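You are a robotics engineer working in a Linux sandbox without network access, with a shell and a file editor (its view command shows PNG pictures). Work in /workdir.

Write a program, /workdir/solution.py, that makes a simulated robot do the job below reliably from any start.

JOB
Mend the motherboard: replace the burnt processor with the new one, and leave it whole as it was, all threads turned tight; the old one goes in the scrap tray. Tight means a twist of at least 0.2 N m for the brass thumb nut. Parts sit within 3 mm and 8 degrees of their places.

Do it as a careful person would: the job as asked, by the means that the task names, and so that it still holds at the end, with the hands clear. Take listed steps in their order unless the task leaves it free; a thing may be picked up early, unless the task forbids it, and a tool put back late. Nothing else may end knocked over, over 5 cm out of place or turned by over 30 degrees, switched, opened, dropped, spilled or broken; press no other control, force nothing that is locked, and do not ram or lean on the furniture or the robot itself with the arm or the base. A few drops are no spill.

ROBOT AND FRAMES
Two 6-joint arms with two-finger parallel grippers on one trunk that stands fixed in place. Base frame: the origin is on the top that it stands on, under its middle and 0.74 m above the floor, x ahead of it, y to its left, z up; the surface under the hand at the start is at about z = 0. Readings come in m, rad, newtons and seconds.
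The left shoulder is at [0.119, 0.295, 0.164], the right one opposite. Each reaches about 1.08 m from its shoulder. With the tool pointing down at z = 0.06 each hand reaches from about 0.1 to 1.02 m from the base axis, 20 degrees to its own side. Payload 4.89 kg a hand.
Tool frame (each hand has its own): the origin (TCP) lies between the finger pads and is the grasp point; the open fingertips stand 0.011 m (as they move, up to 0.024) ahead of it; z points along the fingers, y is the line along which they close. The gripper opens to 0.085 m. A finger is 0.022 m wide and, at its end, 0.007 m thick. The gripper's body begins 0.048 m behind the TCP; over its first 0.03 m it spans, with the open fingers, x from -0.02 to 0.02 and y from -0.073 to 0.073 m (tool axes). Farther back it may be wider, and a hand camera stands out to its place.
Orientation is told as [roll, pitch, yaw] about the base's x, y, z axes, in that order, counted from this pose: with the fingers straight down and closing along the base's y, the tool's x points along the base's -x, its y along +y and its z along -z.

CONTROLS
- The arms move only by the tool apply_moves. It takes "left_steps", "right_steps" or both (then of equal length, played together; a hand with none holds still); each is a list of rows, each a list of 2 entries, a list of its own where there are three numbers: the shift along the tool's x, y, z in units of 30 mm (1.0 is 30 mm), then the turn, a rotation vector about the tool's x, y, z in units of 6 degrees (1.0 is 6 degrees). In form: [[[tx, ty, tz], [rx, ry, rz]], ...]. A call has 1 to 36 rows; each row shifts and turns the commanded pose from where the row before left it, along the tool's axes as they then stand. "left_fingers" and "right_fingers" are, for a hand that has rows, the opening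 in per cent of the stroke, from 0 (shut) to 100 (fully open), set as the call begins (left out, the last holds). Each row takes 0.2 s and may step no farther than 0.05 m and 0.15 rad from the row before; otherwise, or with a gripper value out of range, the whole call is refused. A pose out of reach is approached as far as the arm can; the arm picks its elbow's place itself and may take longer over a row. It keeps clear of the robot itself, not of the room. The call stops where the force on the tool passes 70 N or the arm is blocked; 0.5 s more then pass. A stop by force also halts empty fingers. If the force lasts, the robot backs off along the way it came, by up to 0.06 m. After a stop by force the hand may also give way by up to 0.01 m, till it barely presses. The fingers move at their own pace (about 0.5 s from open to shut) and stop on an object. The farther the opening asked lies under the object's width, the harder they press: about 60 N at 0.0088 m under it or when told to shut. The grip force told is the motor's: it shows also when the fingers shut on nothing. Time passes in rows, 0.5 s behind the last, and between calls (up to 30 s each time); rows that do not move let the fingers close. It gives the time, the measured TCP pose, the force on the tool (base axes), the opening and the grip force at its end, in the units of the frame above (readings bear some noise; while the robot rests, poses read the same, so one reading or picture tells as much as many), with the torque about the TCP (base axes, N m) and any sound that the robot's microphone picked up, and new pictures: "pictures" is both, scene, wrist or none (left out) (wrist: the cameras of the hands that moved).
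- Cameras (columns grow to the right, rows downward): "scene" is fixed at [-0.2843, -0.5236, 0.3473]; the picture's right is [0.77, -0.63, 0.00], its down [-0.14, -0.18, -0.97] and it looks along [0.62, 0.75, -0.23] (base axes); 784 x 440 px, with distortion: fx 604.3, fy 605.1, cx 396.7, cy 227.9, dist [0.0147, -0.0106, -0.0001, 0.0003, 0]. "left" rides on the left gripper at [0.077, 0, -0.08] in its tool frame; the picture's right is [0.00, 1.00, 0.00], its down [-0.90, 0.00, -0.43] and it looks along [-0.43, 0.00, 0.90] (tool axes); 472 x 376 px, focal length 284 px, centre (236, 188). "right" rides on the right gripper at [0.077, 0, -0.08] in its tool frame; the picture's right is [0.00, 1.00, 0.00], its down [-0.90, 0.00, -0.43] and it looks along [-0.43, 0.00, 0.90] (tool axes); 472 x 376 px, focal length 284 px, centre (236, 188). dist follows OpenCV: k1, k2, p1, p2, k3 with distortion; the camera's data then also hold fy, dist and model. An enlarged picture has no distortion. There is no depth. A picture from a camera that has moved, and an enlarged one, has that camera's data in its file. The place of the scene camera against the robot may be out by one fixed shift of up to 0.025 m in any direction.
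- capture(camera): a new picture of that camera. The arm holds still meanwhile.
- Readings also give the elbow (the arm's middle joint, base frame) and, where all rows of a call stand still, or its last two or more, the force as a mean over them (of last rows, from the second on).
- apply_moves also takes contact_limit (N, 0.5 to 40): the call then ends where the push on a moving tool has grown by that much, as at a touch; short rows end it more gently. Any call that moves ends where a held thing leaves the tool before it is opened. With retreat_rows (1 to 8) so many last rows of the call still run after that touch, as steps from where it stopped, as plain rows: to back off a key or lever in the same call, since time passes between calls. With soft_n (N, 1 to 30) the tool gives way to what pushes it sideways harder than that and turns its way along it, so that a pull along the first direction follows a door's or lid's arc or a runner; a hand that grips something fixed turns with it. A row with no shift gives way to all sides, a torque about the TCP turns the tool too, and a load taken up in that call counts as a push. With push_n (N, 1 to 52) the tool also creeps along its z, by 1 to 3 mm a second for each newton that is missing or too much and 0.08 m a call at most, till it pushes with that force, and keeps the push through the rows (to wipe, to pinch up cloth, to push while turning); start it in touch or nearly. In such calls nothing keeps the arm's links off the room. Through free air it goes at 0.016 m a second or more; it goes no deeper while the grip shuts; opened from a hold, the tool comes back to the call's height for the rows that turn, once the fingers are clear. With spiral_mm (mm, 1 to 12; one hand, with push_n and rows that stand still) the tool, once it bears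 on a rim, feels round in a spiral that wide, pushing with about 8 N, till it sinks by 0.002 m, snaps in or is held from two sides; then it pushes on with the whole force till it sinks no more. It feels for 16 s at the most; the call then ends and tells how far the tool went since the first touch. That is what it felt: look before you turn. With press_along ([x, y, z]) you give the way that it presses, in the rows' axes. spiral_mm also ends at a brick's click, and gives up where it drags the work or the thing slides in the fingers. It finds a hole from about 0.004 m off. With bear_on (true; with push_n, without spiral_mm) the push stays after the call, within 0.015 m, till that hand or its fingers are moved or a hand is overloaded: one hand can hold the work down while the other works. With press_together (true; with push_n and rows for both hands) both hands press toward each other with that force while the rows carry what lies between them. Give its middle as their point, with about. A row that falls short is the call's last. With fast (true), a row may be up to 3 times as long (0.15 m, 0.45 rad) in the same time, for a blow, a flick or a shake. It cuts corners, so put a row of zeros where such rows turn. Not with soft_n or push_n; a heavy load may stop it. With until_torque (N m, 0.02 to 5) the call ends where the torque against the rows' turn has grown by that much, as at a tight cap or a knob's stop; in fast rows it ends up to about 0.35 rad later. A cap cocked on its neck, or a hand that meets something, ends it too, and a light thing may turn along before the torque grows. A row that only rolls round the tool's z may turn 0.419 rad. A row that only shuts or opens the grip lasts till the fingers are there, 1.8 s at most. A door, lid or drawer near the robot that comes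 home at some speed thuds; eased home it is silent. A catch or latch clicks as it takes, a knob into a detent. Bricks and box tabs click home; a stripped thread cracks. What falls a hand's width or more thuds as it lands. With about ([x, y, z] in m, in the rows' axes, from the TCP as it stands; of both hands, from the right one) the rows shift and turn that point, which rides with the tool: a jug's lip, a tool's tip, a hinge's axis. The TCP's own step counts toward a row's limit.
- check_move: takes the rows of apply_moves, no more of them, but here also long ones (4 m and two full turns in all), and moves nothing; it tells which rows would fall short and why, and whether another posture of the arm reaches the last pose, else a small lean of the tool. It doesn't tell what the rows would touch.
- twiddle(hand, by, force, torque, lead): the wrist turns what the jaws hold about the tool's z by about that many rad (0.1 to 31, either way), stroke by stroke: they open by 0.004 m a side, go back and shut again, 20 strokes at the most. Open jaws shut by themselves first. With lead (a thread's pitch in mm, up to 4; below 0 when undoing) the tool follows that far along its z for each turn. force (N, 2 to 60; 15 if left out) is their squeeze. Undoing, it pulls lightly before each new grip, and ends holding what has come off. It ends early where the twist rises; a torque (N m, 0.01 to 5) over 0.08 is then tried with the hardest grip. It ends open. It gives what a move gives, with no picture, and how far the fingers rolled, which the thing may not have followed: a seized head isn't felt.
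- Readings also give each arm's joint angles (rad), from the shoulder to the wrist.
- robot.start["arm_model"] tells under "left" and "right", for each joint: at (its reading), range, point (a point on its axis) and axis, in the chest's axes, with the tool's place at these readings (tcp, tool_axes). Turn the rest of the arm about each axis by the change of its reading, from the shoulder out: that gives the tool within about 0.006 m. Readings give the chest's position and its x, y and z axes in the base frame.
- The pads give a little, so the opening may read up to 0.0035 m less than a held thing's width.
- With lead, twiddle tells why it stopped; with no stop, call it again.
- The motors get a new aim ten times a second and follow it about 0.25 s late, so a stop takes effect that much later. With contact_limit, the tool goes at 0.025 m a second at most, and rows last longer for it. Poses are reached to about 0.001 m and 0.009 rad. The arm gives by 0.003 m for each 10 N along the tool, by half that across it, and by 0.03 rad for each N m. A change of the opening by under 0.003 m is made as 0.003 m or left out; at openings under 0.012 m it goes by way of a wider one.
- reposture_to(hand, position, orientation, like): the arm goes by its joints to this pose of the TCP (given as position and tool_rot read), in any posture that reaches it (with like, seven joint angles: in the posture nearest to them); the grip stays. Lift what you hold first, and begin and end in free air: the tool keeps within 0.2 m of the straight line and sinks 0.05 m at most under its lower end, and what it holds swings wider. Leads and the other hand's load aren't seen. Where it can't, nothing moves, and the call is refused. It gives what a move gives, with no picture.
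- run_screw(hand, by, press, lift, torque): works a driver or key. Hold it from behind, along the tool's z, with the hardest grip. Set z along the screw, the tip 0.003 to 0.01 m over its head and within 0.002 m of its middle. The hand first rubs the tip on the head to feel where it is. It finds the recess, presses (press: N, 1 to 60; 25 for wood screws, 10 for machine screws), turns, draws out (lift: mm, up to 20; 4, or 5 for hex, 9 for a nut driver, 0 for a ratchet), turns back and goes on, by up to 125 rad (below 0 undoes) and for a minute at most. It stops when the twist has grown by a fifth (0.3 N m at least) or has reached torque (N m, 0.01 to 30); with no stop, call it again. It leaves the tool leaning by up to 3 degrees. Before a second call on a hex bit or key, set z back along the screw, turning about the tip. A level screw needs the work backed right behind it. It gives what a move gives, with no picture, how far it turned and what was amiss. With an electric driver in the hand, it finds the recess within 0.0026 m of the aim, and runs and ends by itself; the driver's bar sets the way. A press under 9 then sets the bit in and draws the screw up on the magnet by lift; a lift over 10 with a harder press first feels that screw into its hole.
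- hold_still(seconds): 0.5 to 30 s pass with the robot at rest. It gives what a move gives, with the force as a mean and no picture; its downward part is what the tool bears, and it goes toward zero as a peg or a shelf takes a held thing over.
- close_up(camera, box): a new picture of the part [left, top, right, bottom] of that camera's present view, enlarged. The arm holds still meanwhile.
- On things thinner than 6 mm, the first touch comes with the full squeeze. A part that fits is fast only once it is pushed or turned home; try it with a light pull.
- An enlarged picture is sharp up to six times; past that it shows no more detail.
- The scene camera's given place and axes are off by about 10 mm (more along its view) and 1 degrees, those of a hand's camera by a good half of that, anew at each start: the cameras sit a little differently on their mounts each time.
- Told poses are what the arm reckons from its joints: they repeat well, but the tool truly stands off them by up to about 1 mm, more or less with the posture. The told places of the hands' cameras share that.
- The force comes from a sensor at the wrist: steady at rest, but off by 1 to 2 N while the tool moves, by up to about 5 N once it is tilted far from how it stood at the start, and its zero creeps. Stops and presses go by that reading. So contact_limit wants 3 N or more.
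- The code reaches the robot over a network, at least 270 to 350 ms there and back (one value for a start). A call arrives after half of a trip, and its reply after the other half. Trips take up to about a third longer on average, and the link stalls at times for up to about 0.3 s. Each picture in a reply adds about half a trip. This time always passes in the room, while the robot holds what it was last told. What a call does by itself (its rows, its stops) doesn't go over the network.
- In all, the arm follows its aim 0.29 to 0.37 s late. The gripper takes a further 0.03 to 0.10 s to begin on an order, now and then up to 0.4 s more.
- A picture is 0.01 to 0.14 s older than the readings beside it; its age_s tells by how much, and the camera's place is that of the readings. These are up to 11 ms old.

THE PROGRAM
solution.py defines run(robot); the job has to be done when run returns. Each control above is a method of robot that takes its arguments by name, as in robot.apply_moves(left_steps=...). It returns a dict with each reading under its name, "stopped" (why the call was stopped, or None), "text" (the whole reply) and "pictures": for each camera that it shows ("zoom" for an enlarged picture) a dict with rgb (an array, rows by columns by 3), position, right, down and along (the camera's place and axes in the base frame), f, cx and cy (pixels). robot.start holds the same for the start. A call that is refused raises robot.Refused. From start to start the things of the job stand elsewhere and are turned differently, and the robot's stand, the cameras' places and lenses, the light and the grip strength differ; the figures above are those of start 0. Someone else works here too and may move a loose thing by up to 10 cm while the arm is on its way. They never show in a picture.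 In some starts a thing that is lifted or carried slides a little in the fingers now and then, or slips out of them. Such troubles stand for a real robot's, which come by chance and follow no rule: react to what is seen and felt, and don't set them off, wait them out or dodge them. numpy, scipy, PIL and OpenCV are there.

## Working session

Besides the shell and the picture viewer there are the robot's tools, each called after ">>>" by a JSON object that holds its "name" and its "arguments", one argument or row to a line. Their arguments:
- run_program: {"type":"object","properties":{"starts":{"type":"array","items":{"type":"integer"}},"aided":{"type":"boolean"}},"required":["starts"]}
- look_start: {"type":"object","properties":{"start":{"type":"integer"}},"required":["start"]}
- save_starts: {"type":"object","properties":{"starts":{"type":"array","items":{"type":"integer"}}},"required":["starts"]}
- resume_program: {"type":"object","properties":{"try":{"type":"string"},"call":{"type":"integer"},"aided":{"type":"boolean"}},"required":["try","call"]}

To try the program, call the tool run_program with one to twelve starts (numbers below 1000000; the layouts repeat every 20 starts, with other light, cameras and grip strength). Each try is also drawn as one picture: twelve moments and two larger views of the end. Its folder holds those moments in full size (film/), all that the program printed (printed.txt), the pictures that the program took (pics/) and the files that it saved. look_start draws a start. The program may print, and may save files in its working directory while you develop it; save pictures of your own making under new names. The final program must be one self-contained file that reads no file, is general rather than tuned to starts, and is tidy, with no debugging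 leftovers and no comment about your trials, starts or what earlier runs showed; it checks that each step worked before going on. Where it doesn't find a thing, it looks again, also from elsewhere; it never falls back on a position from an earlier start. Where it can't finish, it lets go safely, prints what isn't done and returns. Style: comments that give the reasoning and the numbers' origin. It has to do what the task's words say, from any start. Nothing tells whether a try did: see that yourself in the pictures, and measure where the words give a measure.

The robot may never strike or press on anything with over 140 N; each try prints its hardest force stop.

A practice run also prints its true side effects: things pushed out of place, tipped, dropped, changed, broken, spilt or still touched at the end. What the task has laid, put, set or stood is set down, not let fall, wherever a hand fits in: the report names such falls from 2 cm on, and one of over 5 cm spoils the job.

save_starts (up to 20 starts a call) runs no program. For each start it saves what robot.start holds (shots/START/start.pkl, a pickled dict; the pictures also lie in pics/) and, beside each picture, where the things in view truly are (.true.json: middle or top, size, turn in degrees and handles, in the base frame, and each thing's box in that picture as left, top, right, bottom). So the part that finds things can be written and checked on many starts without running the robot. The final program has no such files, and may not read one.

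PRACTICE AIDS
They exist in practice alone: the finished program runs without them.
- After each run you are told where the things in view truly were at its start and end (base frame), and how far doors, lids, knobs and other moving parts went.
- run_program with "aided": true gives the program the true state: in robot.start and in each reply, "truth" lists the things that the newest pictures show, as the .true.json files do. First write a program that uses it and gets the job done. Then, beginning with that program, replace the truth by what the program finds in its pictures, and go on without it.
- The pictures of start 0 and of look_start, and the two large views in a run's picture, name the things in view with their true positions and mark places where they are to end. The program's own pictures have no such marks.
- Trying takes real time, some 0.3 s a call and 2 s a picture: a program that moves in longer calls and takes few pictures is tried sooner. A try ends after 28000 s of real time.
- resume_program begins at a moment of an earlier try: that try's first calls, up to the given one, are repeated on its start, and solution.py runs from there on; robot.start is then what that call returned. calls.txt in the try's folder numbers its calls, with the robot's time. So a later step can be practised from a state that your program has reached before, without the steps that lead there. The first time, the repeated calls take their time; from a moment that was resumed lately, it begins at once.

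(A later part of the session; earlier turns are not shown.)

View /workdir/pics/m.png

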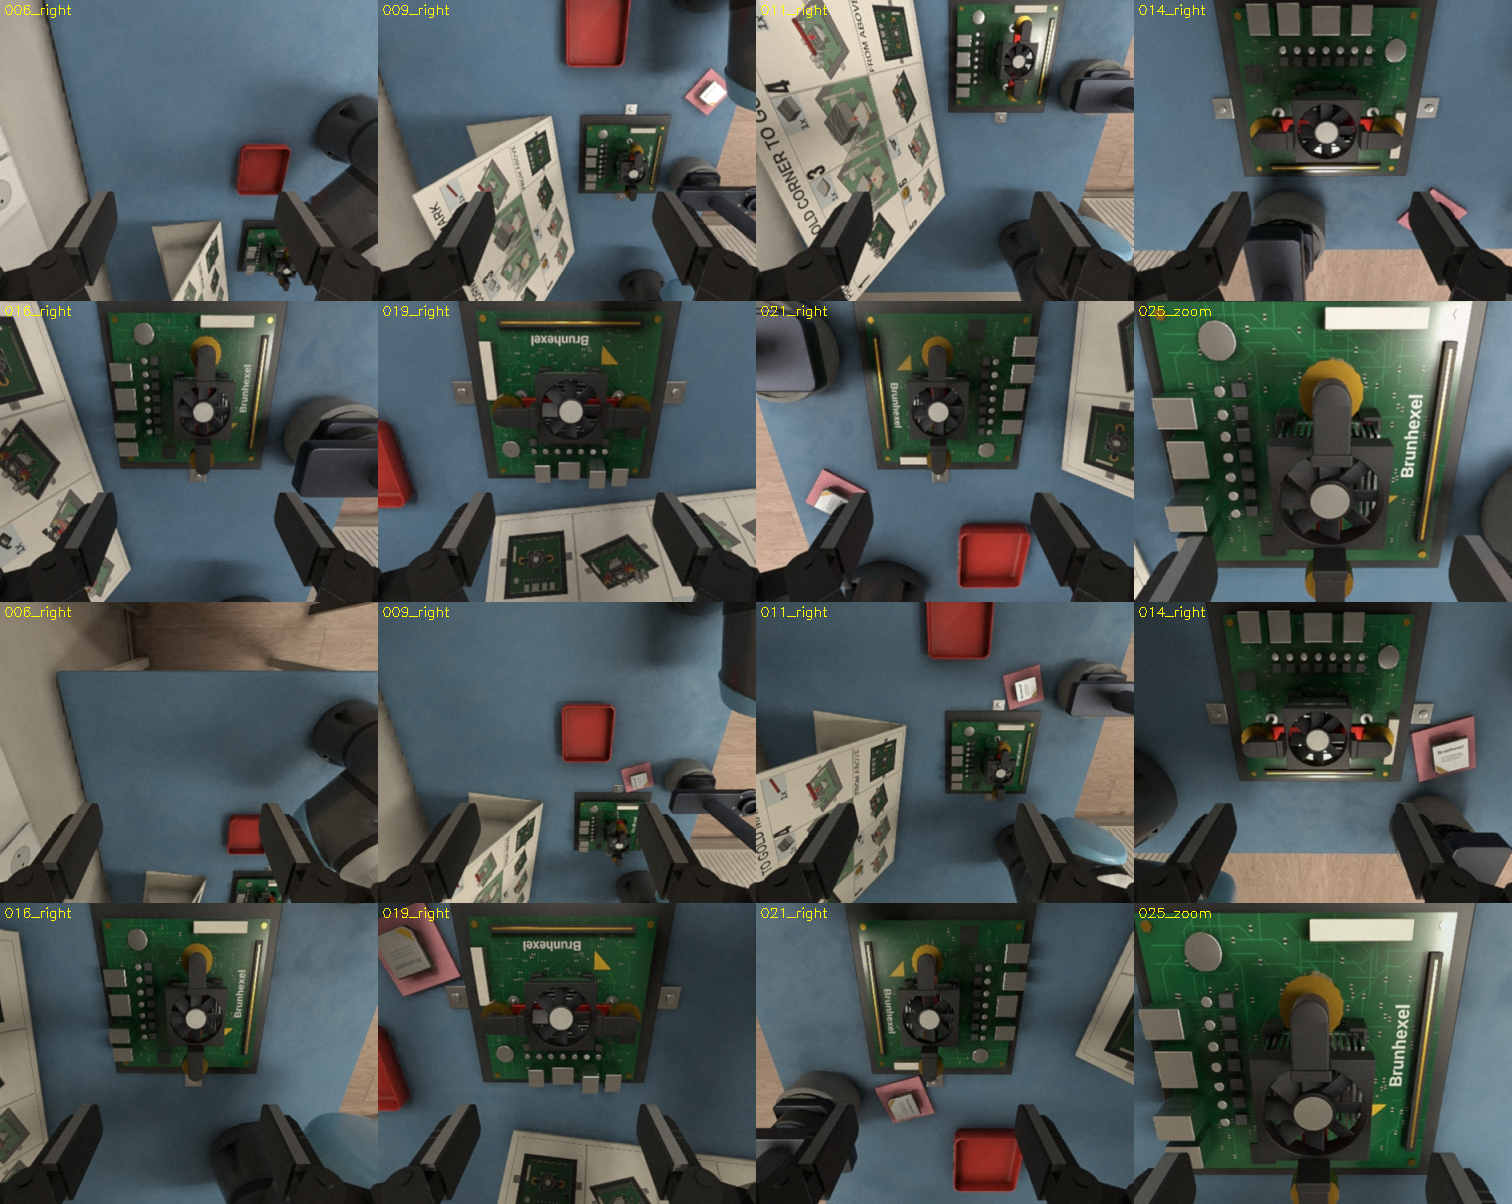

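```bash
cd /workdir; ls; ls dev runs; cat dev/base.py
```

```text
dev
pics
runs
shots
solution.py
start0
survey.py
dev:
base.py
e1.py
e10.py
e2.py
e3.py
e4.py
e5.py
e6.py
e7.py
e8.py
e9.py
mont.py
room.py
show.sh

runs:
002_start1
003_start2
004_start4
005_start4
006_start4
007_start4
008_start4
009_start4
010_start4
011_start17
012_start0
012_start10
012_start12
012_start16
012_start17
012_start2
012_start4
012_start5
012_start7
012_start9
import numpy as np, cv2, pickle
from scipy.spatial.transform import Rotation as Rot
np.set_printoptions(precision=4, suppress=True, linewidth=160)
R0 = np.diag([-1., 1., -1.])
def rpy(r, p, y): return Rot.from_euler('xyz', [r, p, y]).as_matrix() @ R0
def down(yaw_deg, pitch=0, roll=0): return rpy(np.radians(roll), np.radians(pitch), np.radians(yaw_deg))
class Arm:
    def __init__(s, robot, side):
        s.r, s.side = robot, side
        s.take(robot.start); s.sync()
    def take(s, rep):
        s.rep = rep
        extra = [l for l in rep['text'].split('\n') if not l.startswith(('clock','left_','right_','chest','head pan')) and 'joints allow' not in l]
        if extra: print('      >>', ' / '.join(extra))
        s.p = np.array(rep[s.side+'_position']); s.R = rpy(*rep[s.side+'_tool_rot'])
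        s.f = np.array(rep[s.side+'_wrist_force']); s.m = np.array(rep[s.side+'_moment']); s.gap = rep[s.side+'_finger_gap']; s.grip = rep[s.side+'_grasp_force']
        s.q = np.array(rep[s.side+'_joint angles'])
        return rep
    def sync(s): s.cp, s.cR = s.p.copy(), s.R.copy()
    def rows(s, p0, R0_, p, R, step=0.045, astep=0.14):
        rv = Rot.from_matrix(R0_.T @ R).as_rotvec()
        n = int(max(1, np.ceil(np.linalg.norm(p-p0)/step), np.ceil(np.linalg.norm(rv)/astep)))
        out = []; Rc = R0_; at = p0.copy()
        for i in range(n):
            d = np.round(Rc.T @ (p0+(p-p0)*(i+1)/n - at), 4); at = at + Rc @ d
            out.append([list(map(float, d/0.03)), list(map(float, rv/n/np.radians(6)))])
            Rc = Rc @ Rot.from_rotvec(rv/n).as_matrix()
        return out
    def go(s, p=None, R=None, gap=None, step=0.045, astep=0.14, still=0, say=True, **kw):
        p = s.cp.copy() if p is None else np.array(p, float); R = s.cR if R is None else R
        rows = s.rows(s.cp, s.cR, p, R, step, astep) + [[[0,0,0],[0,0,0]]]*still
        if gap is not None: kw[s.side+'_fingers'] = float(np.clip(gap/0.085*100, 0, 100))
        while rows:
            rep = s.take(s.r.apply_moves(**{s.side+'_steps': rows[:36]}, **kw)); rows = rows[36:]
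            if rep['stopped']: break
        if rep['stopped'] or np.linalg.norm(s.p-p) > 0.008: s.sync()
        else: s.cp, s.cR = p, R
        if say: s.say('go %s' % p)
        return rep
    def say(s, t=''):
        print('%6.1f %s %s | p %s rot %s f %s m %s gap %.4f grip %.1f q %s | %s %s' % (s.rep['clock'], s.side[0], t, s.p, np.round(np.degrees(s.rep[s.side+'_tool_rot']),1), s.f, s.m, s.gap, s.grip, np.round(s.q[[0,3,4,6]],2), '', ''))
    def check(s, p, R, p0=None, R0_=None):
        rows = s.rows(s.cp, s.cR, np.array(p,float), R, 0.2, 0.5)
        return s.r.check_move(**{s.side+'_steps': rows})
    def cap(s): 
        rep = s.r.capture(camera=s.side); return rep['pictures'][s.side]
    def zoom(s, box): 
        return s.r.close_up(camera=s.side, box=[int(b) for b in box])['pictures']['zoom']
def project(c, P):
    d = np.asarray(P, float) - c['position']
    z = d @ c['along']
    return np.stack([c['cx'] + c['f']*(d @ c['right'])/z, c['cy'] + c.get('fy', c['f'])*(d @ c['down'])/z], -1)
def keep(name, pic):
    pickle.dump(pic, open(name+'.pkl', 'wb'))
CAM_P = np.array([0.077, 0, -0.08]); CAM_A = np.array([-0.4305, 0, 0.9026])
def view_pose(target, dist, yaw, tilt):
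    "tool pose with the camera axis on target; tilt = extra lean in degrees"
    R = Rot.from_euler('z', yaw, degrees=True).as_matrix() @ Rot.from_euler('y', -tilt, degrees=True).as_matrix() @ R0
    c = np.array(target) - dist * (R @ CAM_A)
    return c - R @ CAM_P, R
def zoom_at(A, P, size):
    c = dict(position=A.p + A.R @ CAM_P, right=A.R[:,1], along=A.R @ CAM_A, down=A.R @ np.array([-0.9026,0,-0.4305]), f=284., cx=236., cy=188.)
    u, v = project(c, P); w = max(40, 284*size/2/((np.array(P)-c['position'])@c['along'])); h = w*376/472
    u = np.clip(u, w, 472-w); v = np.clip(v, h, 376-h)
    return A.zoom([u-w, v-h, u+w, v+h])

def tip(gap): return 0.011 + np.sqrt(0.05715**2 - (gap/2-0.0058)**2) - 0.0438
def truth(rep, *names):
    for t in rep.get('truth', []):
        if any(n in t['name'] for n in names): print('        T', t['name'], t.get('centre'), t['yaw'], t.get('tilt'), {k:v for k,v in t.items() if k not in ('name','centre','yaw','tilt','size','foot_top_z')})

def roll(A, ang, dz=0, gap=None, step=0.41, still=0, **kw):
    n = int(np.ceil(abs(ang)/step))
    zs = np.diff(np.round(np.linspace(0,dz,n+1),4))
    rows = [[[0,0,-z/0.03],[0,0,ang/n/np.radians(6)]] for z in zs] + [[[0,0,0],[0,0,0]]]*still
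    if gap is not None: kw[A.side+'_fingers'] = gap/0.085*100
    rep = A.take(A.r.apply_moves(**{A.side+'_steps': rows}, **kw))
    if rep['stopped']: A.sync()
    else:
        A.cp = A.cp - dz*A.cR[:,2]; A.cR = A.cR @ Rot.from_rotvec([0,0,ang]).as_matrix()
    A.say('roll %.2f' % ang)
def put(R, xy, z0, gap):
    R.go([xy[0],xy[1],0.15],say=False); R.go([xy[0],xy[1],z0+0.008],say=False); R.go([xy[0],xy[1],z0-0.006],step=0.004,contact_limit=4)
    R.go(gap=gap,still=2,say=False); R.go([xy[0],xy[1],0.11],say=False)

def exact(A, p, R, **kw):
    p = np.array(p, float); A.go(p, R, say=False, **kw)
    for k in range(3):
        e = p - A.p; r = Rot.from_matrix(R @ A.R.T)
        print('        err', np.round(e*1000,1), np.round(np.degrees(r.as_rotvec()),2))
        if np.linalg.norm(e[:2]) < 0.0003 and r.magnitude() < 0.004: break
        A.go(A.cp+e, r.as_matrix() @ A.cR, say=False)
    A.cp, A.cR = p, R
```

```bash
cd /workdir; cat dev/e10.py; cat dev/mont.py; cat dev/show.sh; ls runs/012_start0 runs/012_start0/pics; cat runs/012_start0/pics/014_right.json; cat shots/0/pics/000_right.true.json | head -120
```

```text
def run(robot):
    L = Arm(robot,'left'); R = Arm(robot,'right')
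    L.go(L.cp*[1,1,0]+[0,0,0.42],say=False); L.go([0.45,0.2,0.5])
    R.go(R.cp*[1,1,0]+[0,0,0.40],say=False)
    for p in ([0.42,-0.52,0.40],[0.3,-0.22,0.40],[0.28,0.0,0.38]):
        R.go(p,down(90),still=1); rep=robot.capture(camera='right')
    T={t['name']:t for t in rep['truth']}
    by=T['cooling fan']['centre'][1]
    for yaw,z in ((180,0.17),(90,0.2),(0,0.17),(-90,0.2)):
        R.go([0.175+0.02*np.cos(np.radians(yaw)),by+0.02*np.sin(np.radians(yaw)),z],down(yaw),still=1); R.cap()
    R.go([0.175,by,0.2],down(0),say=False); R.go([0.165,by,0.13],down(90),still=1); R.zoom([76,40,396,295])
import sys,cv2,numpy as np
# mont.py out cols scale files...
out,cols,sc=sys.argv[1],int(sys.argv[2]),float(sys.argv[3])
ims=[cv2.imread(f) for f in sys.argv[4:]]
ims=[cv2.resize(i,None,fx=sc,fy=sc,interpolation=cv2.INTER_CUBIC if sc>1 else cv2.INTER_AREA) for i in ims]
H=max(i.shape[0] for i in ims);W=max(i.shape[1] for i in ims)
rows=(len(ims)+cols-1)//cols
M=np.zeros((rows*H,cols*W,3),np.uint8)
for k,(i,f) in enumerate(zip(ims,sys.argv[4:])):
    cv2.putText(i,f.split('/')[-1][:-4],(4,14),0,0.45,(0,255,255),1)
    M[k//cols*H:k//cols*H+i.shape[0],k%cols*W:k%cols*W+i.shape[1]]=i
cv2.imwrite(out,M)
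#!/bin/bash
# show.sh [cols scale]: log and montage of the newest run
cd /workdir; date; d=$(ls -d runs/* | tail -1); echo $d; cut -c1-300 $d/printed.txt
python3 dev/mont.py pics/m.png ${1:-3} ${2:-1.1} $(ls $d/pics/*.png | grep -v 000_ | tail -${3:-9})
runs/012_start0:
calls.txt
film
film.png
pics
printed.txt
solution.py

runs/012_start0/pics:
000_left.json
000_left.png
000_right.json
000_right.png
000_scene.json
000_scene.png
006_right.json
006_right.png
008_right.json
008_right.png
011_right.json
011_right.png
013_right.json
013_right.png
016_right.json
016_right.png
018_right.json
018_right.png
021_right.json
021_right.png
025_zoom.json
025_zoom.png
{"time_s": 0.0, "things": [{"name": "new processor", "centre": [0.105, -0.071, 0.019], "size": [0.04, 0.04, 0.006], "yaw": -55.0, "tilt": 0, "foot_top_z": [0.016, 0.022]}, {"name": "heat sink", "centre": [0.165, 0.15, 0.044], "size": [0.05, 0.05, 0.026], "yaw": -90.0, "tilt": 0, "foot_top_z": [0.031, 0.057]}, {"name": "clamp bar", "centre": [0.165, 0.15, 0.06], "size": [0.118, 0.014, 0.01], "yaw": -90.0, "tilt": 0, "foot_top_z": [0.055, 0.065]}, {"name": "brass thumb nut", "centre": [0.165, 0.2, 0.073], "size": [0.026, 0.026, 0.015], "yaw": -90.0, "tilt": 0, "foot_top_z": [0.065, 0.08]}, {"name": "brass thumb nut", "centre": [0.165, 0.1, 0.073], "size": [0.026, 0.026, 0.015], "yaw": -90.0, "tilt": 0, "foot_top_z": [0.065, 0.08]}, {"name": "cooling fan", "centre": [0.165, 0.15, 0.083], "size": [0.114, 0.055, 0.03], "yaw": -90.0, "tilt": 0, "foot_top_z": [0.068, 0.098]}, {"name": "cooler leaflet", "centre": [0.414, 0.262, 0.133], "size": [0.42, 0.193, 0.265], "yaw": -86.0, "tilt": 0, "foot_top_z": [0.0, 0.265], "box": [313, 0, 472, 93]}]}cat: runs/012_start0/pics/014_right.json: No such file or directory
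```

```bash
cd /workdir; cat runs/012_start0/pics/013_right.json; echo; cat runs/012_start0/pics/025_zoom.json; echo; python3 dev/mont.py pics/m.png 2 2 runs/012_start0/pics/01[368]_right.png runs/012_start0/pics/021_right.png; ls runs/00[4-9]*/pics runs/010*/pics | grep png | tr '\n' ' '
```

```text
{"position": [0.2319, 0.1504, 0.2484], "right": [0.0006, -1.0, 0.0012], "down": [-0.9024, -0.0, 0.431], "along": [-0.431, -0.0014, -0.9024], "f": 284.0, "cx": 236.0, "cy": 188.0, "age_s": 0.033}
{"position": [0.165, 0.0737, 0.2089], "right": [-1.0, -0.0015, 0.0007], "down": [-0.001, 0.9026, 0.4304], "along": [-0.0013, 0.4304, -0.9026], "f": 418.8, "cx": 236.0, "cy": 218.2, "age_s": 0.043}
000_left.png 000_right.png 000_scene.png 005_zoom.png 006_zoom.png 007_zoom.png 009_zoom.png 010_zoom.png 011_zoom.png 014_zoom.png 015_zoom.png 016_zoom.png 020_zoom.png 021_zoom.png 025_right.png 026_zoom.png 028_zoom.png 000_left.png 000_right.png 000_scene.png 009_right.png 023_zoom.png 024_right.png 033_zoom.png 034_right.png 038_zoom.png 039_zoom.png 044_right.png 047_right.png 048_right.png 072_right.png 075_right.png 077_right.png 081_zoom.png 089_zoom.png 132_right.png 142_zoom.png 143_zoom.png 147_zoom.png 148_right.png 150_right.png 158_zoom.png 161_zoom.png 167_zoom.png 168_right.png 175_zoom.png 178_zoom.png 183_zoom.png 186_zoom.png 187_right.png 196_zoom.png 199_zoom.png 214_zoom.png 218_zoom.png 224_right.png 235_right.png 239_zoom.png 254_right.png 258_right.png 273_right.png 277_right.png 292_right.png 294_right.png 295_right.png 298_right.png 304_right.png 309_right.png 340_right.png 347_right.png 359_right.png 361_right.png 363_right.png 
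```

View /workdir/pics/m.png

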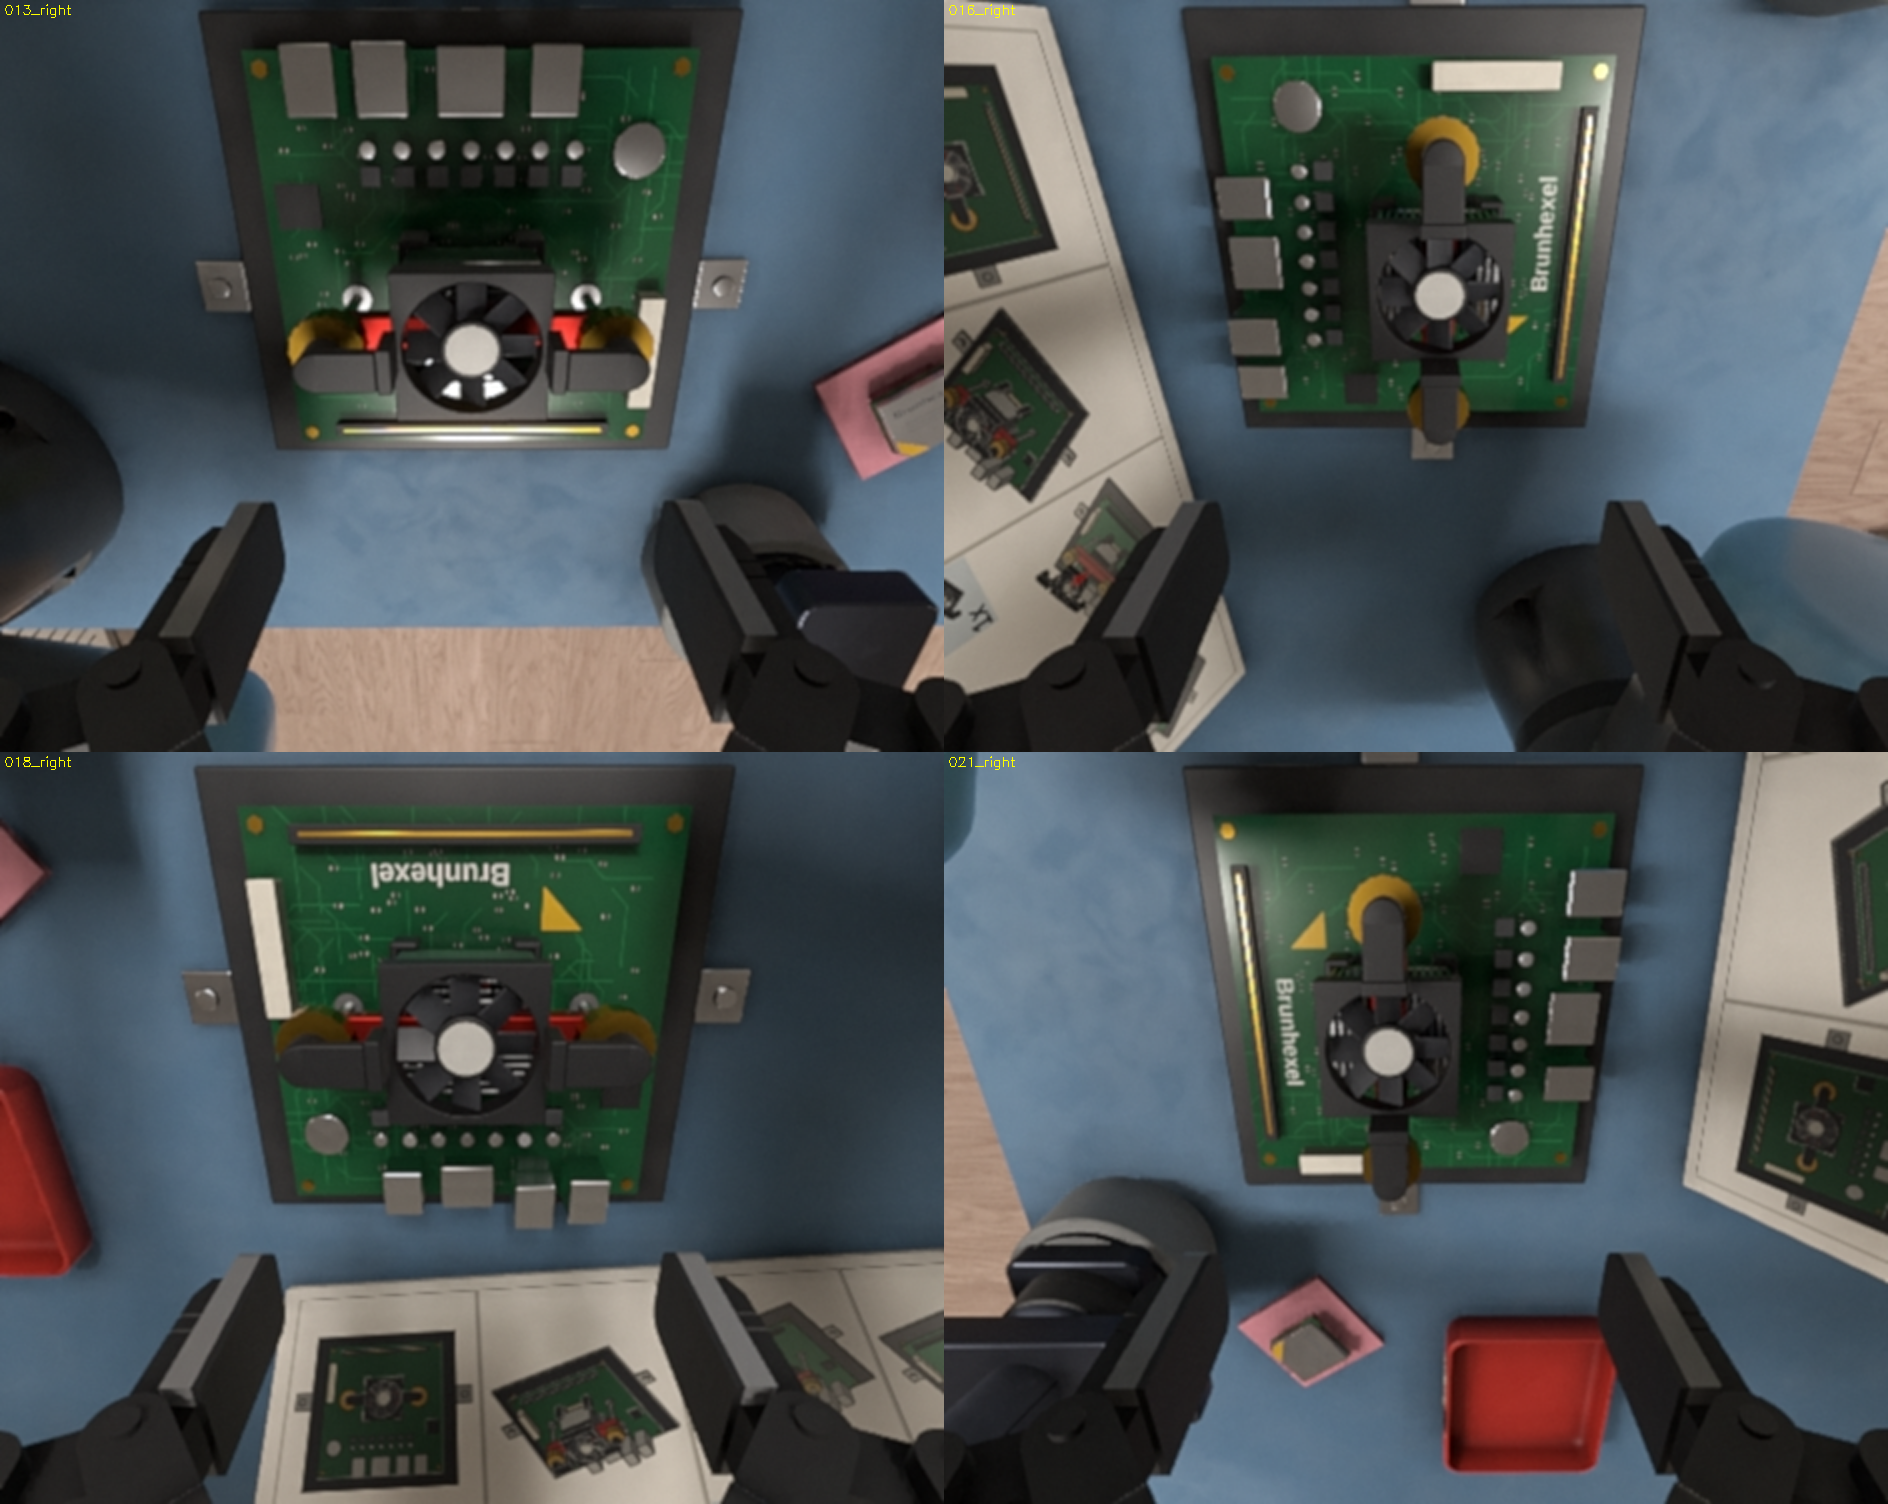

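```bash
cd /workdir; python3 dev/mont.py pics/m.png 4 1 runs/004*/pics/0{05,06,07,09,10,11,14,15,16,20,21,26}_zoom.png;  python3 dev/mont.py pics/m2.png 4 1 runs/005*/pics/0{23_zoom,33_zoom,38_zoom,39_zoom}.png runs/007*/pics/{081_zoom,089_zoom,132_right}.png runs/008*/pics/*zoom.png runs/009*/pics/*zoom.png 2>&1 | tail -1; ls runs/00[5-9]*/pics/*.png | tr '\n' ' ' | sed 's/runs.//g; s/_start4.pics//g'
```

```text
005/000_left.png 005/000_right.png 005/000_scene.png 005/009_right.png 005/023_zoom.png 005/024_right.png 005/033_zoom.png 005/034_right.png 005/038_zoom.png 005/039_zoom.png 005/044_right.png 005/047_right.png 006/048_right.png 006/072_right.png 006/075_right.png 007/077_right.png 007/081_zoom.png 007/089_zoom.png 007/132_right.png 007/142_zoom.png 007/143_zoom.png 007/147_zoom.png 007/148_right.png 008/150_right.png 008/158_zoom.png 008/161_zoom.png 008/167_zoom.png 008/168_right.png 008/175_zoom.png 008/178_zoom.png 008/183_zoom.png 008/186_zoom.png 008/187_right.png 008/196_zoom.png 008/199_zoom.png 009/214_zoom.png 009/218_zoom.png 009/224_right.png 009/235_right.png 009/239_zoom.png 009/254_right.png 009/258_right.png 009/273_right.png 009/277_right.png 009/292_right.png 009/294_right.png 
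```

View /workdir/pics/m.png

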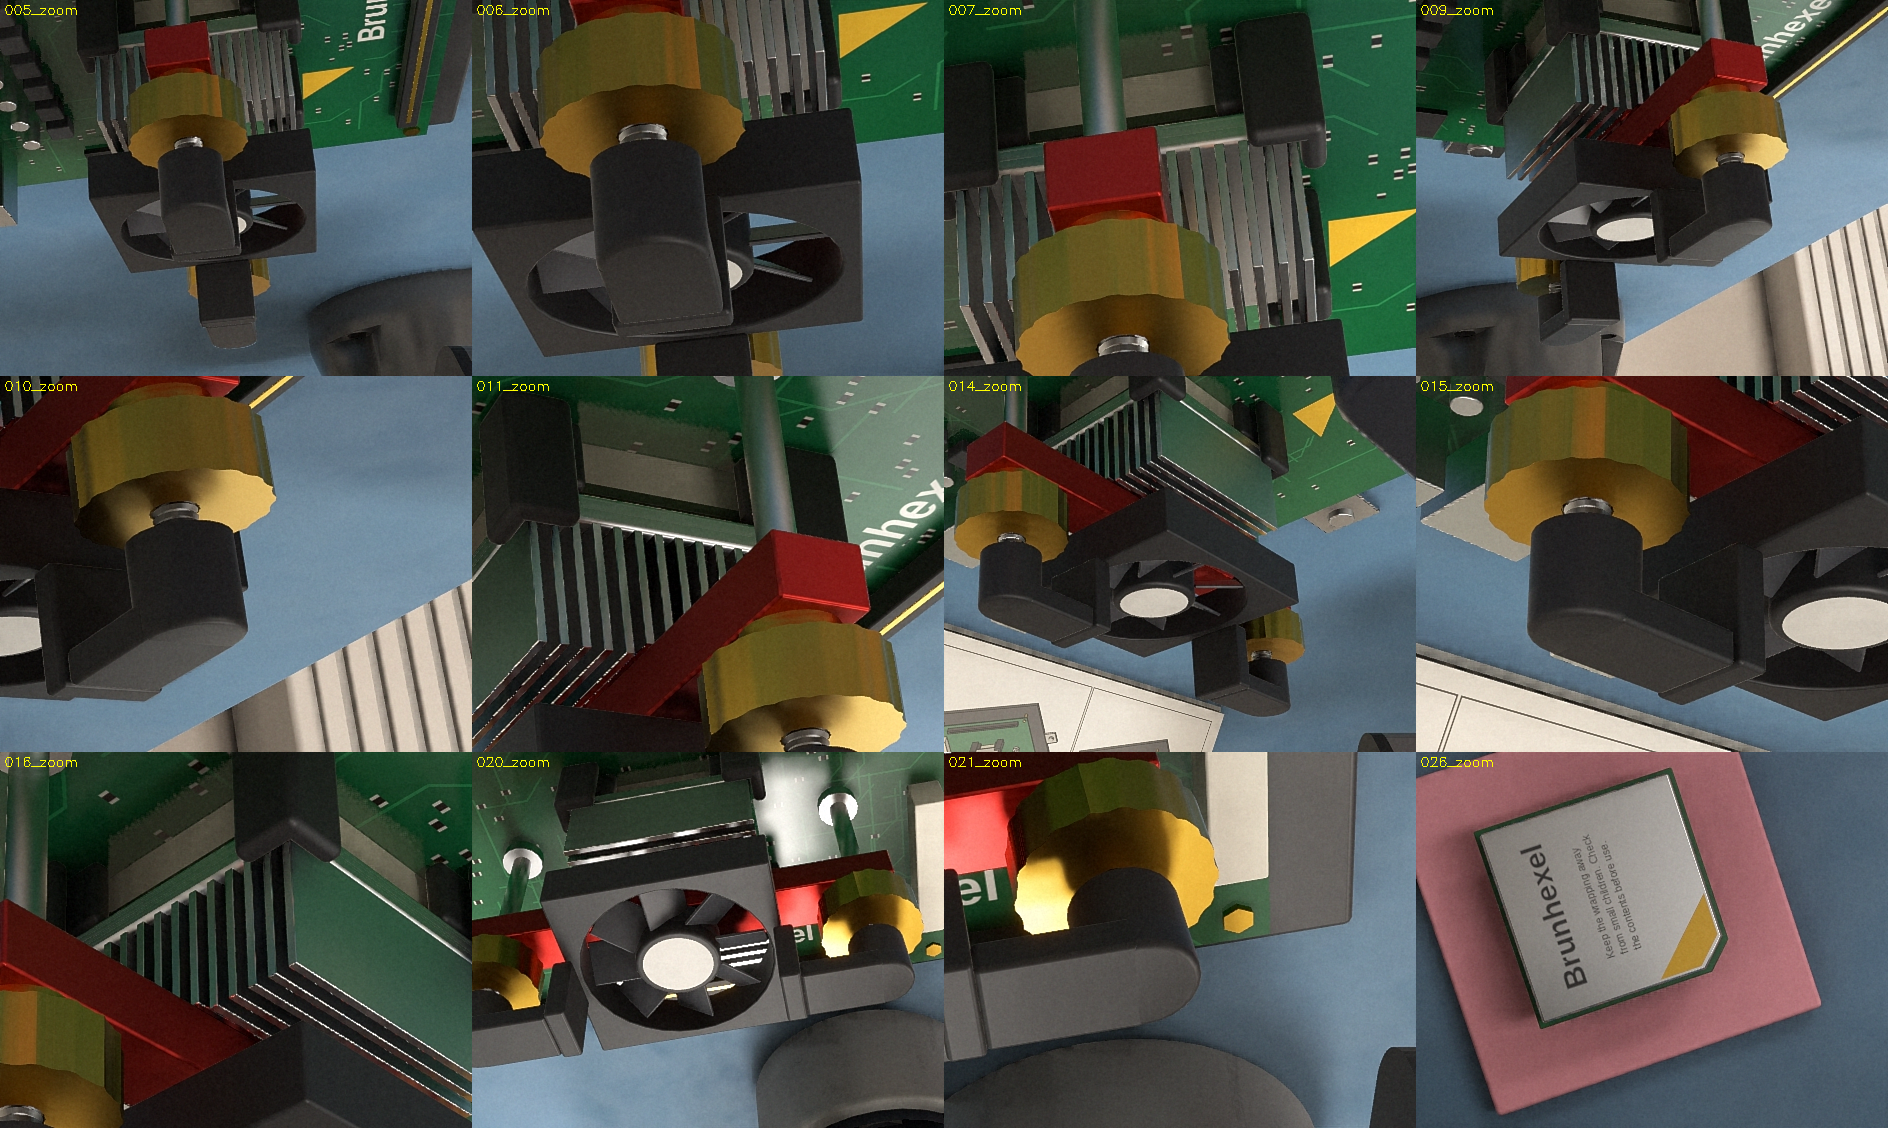

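```bash
cd /workdir; python3 dev/mont.py pics/m2.png 4 1 runs/005*/pics/0{23_zoom,33_zoom,38_zoom,39_zoom}.png runs/007*/pics/{081_zoom,089_zoom,142_zoom,143_zoom,147_zoom}.png runs/008*/pics/*zoom.png runs/009*/pics/{214,218}_zoom.png
```

```text
(no output)
```

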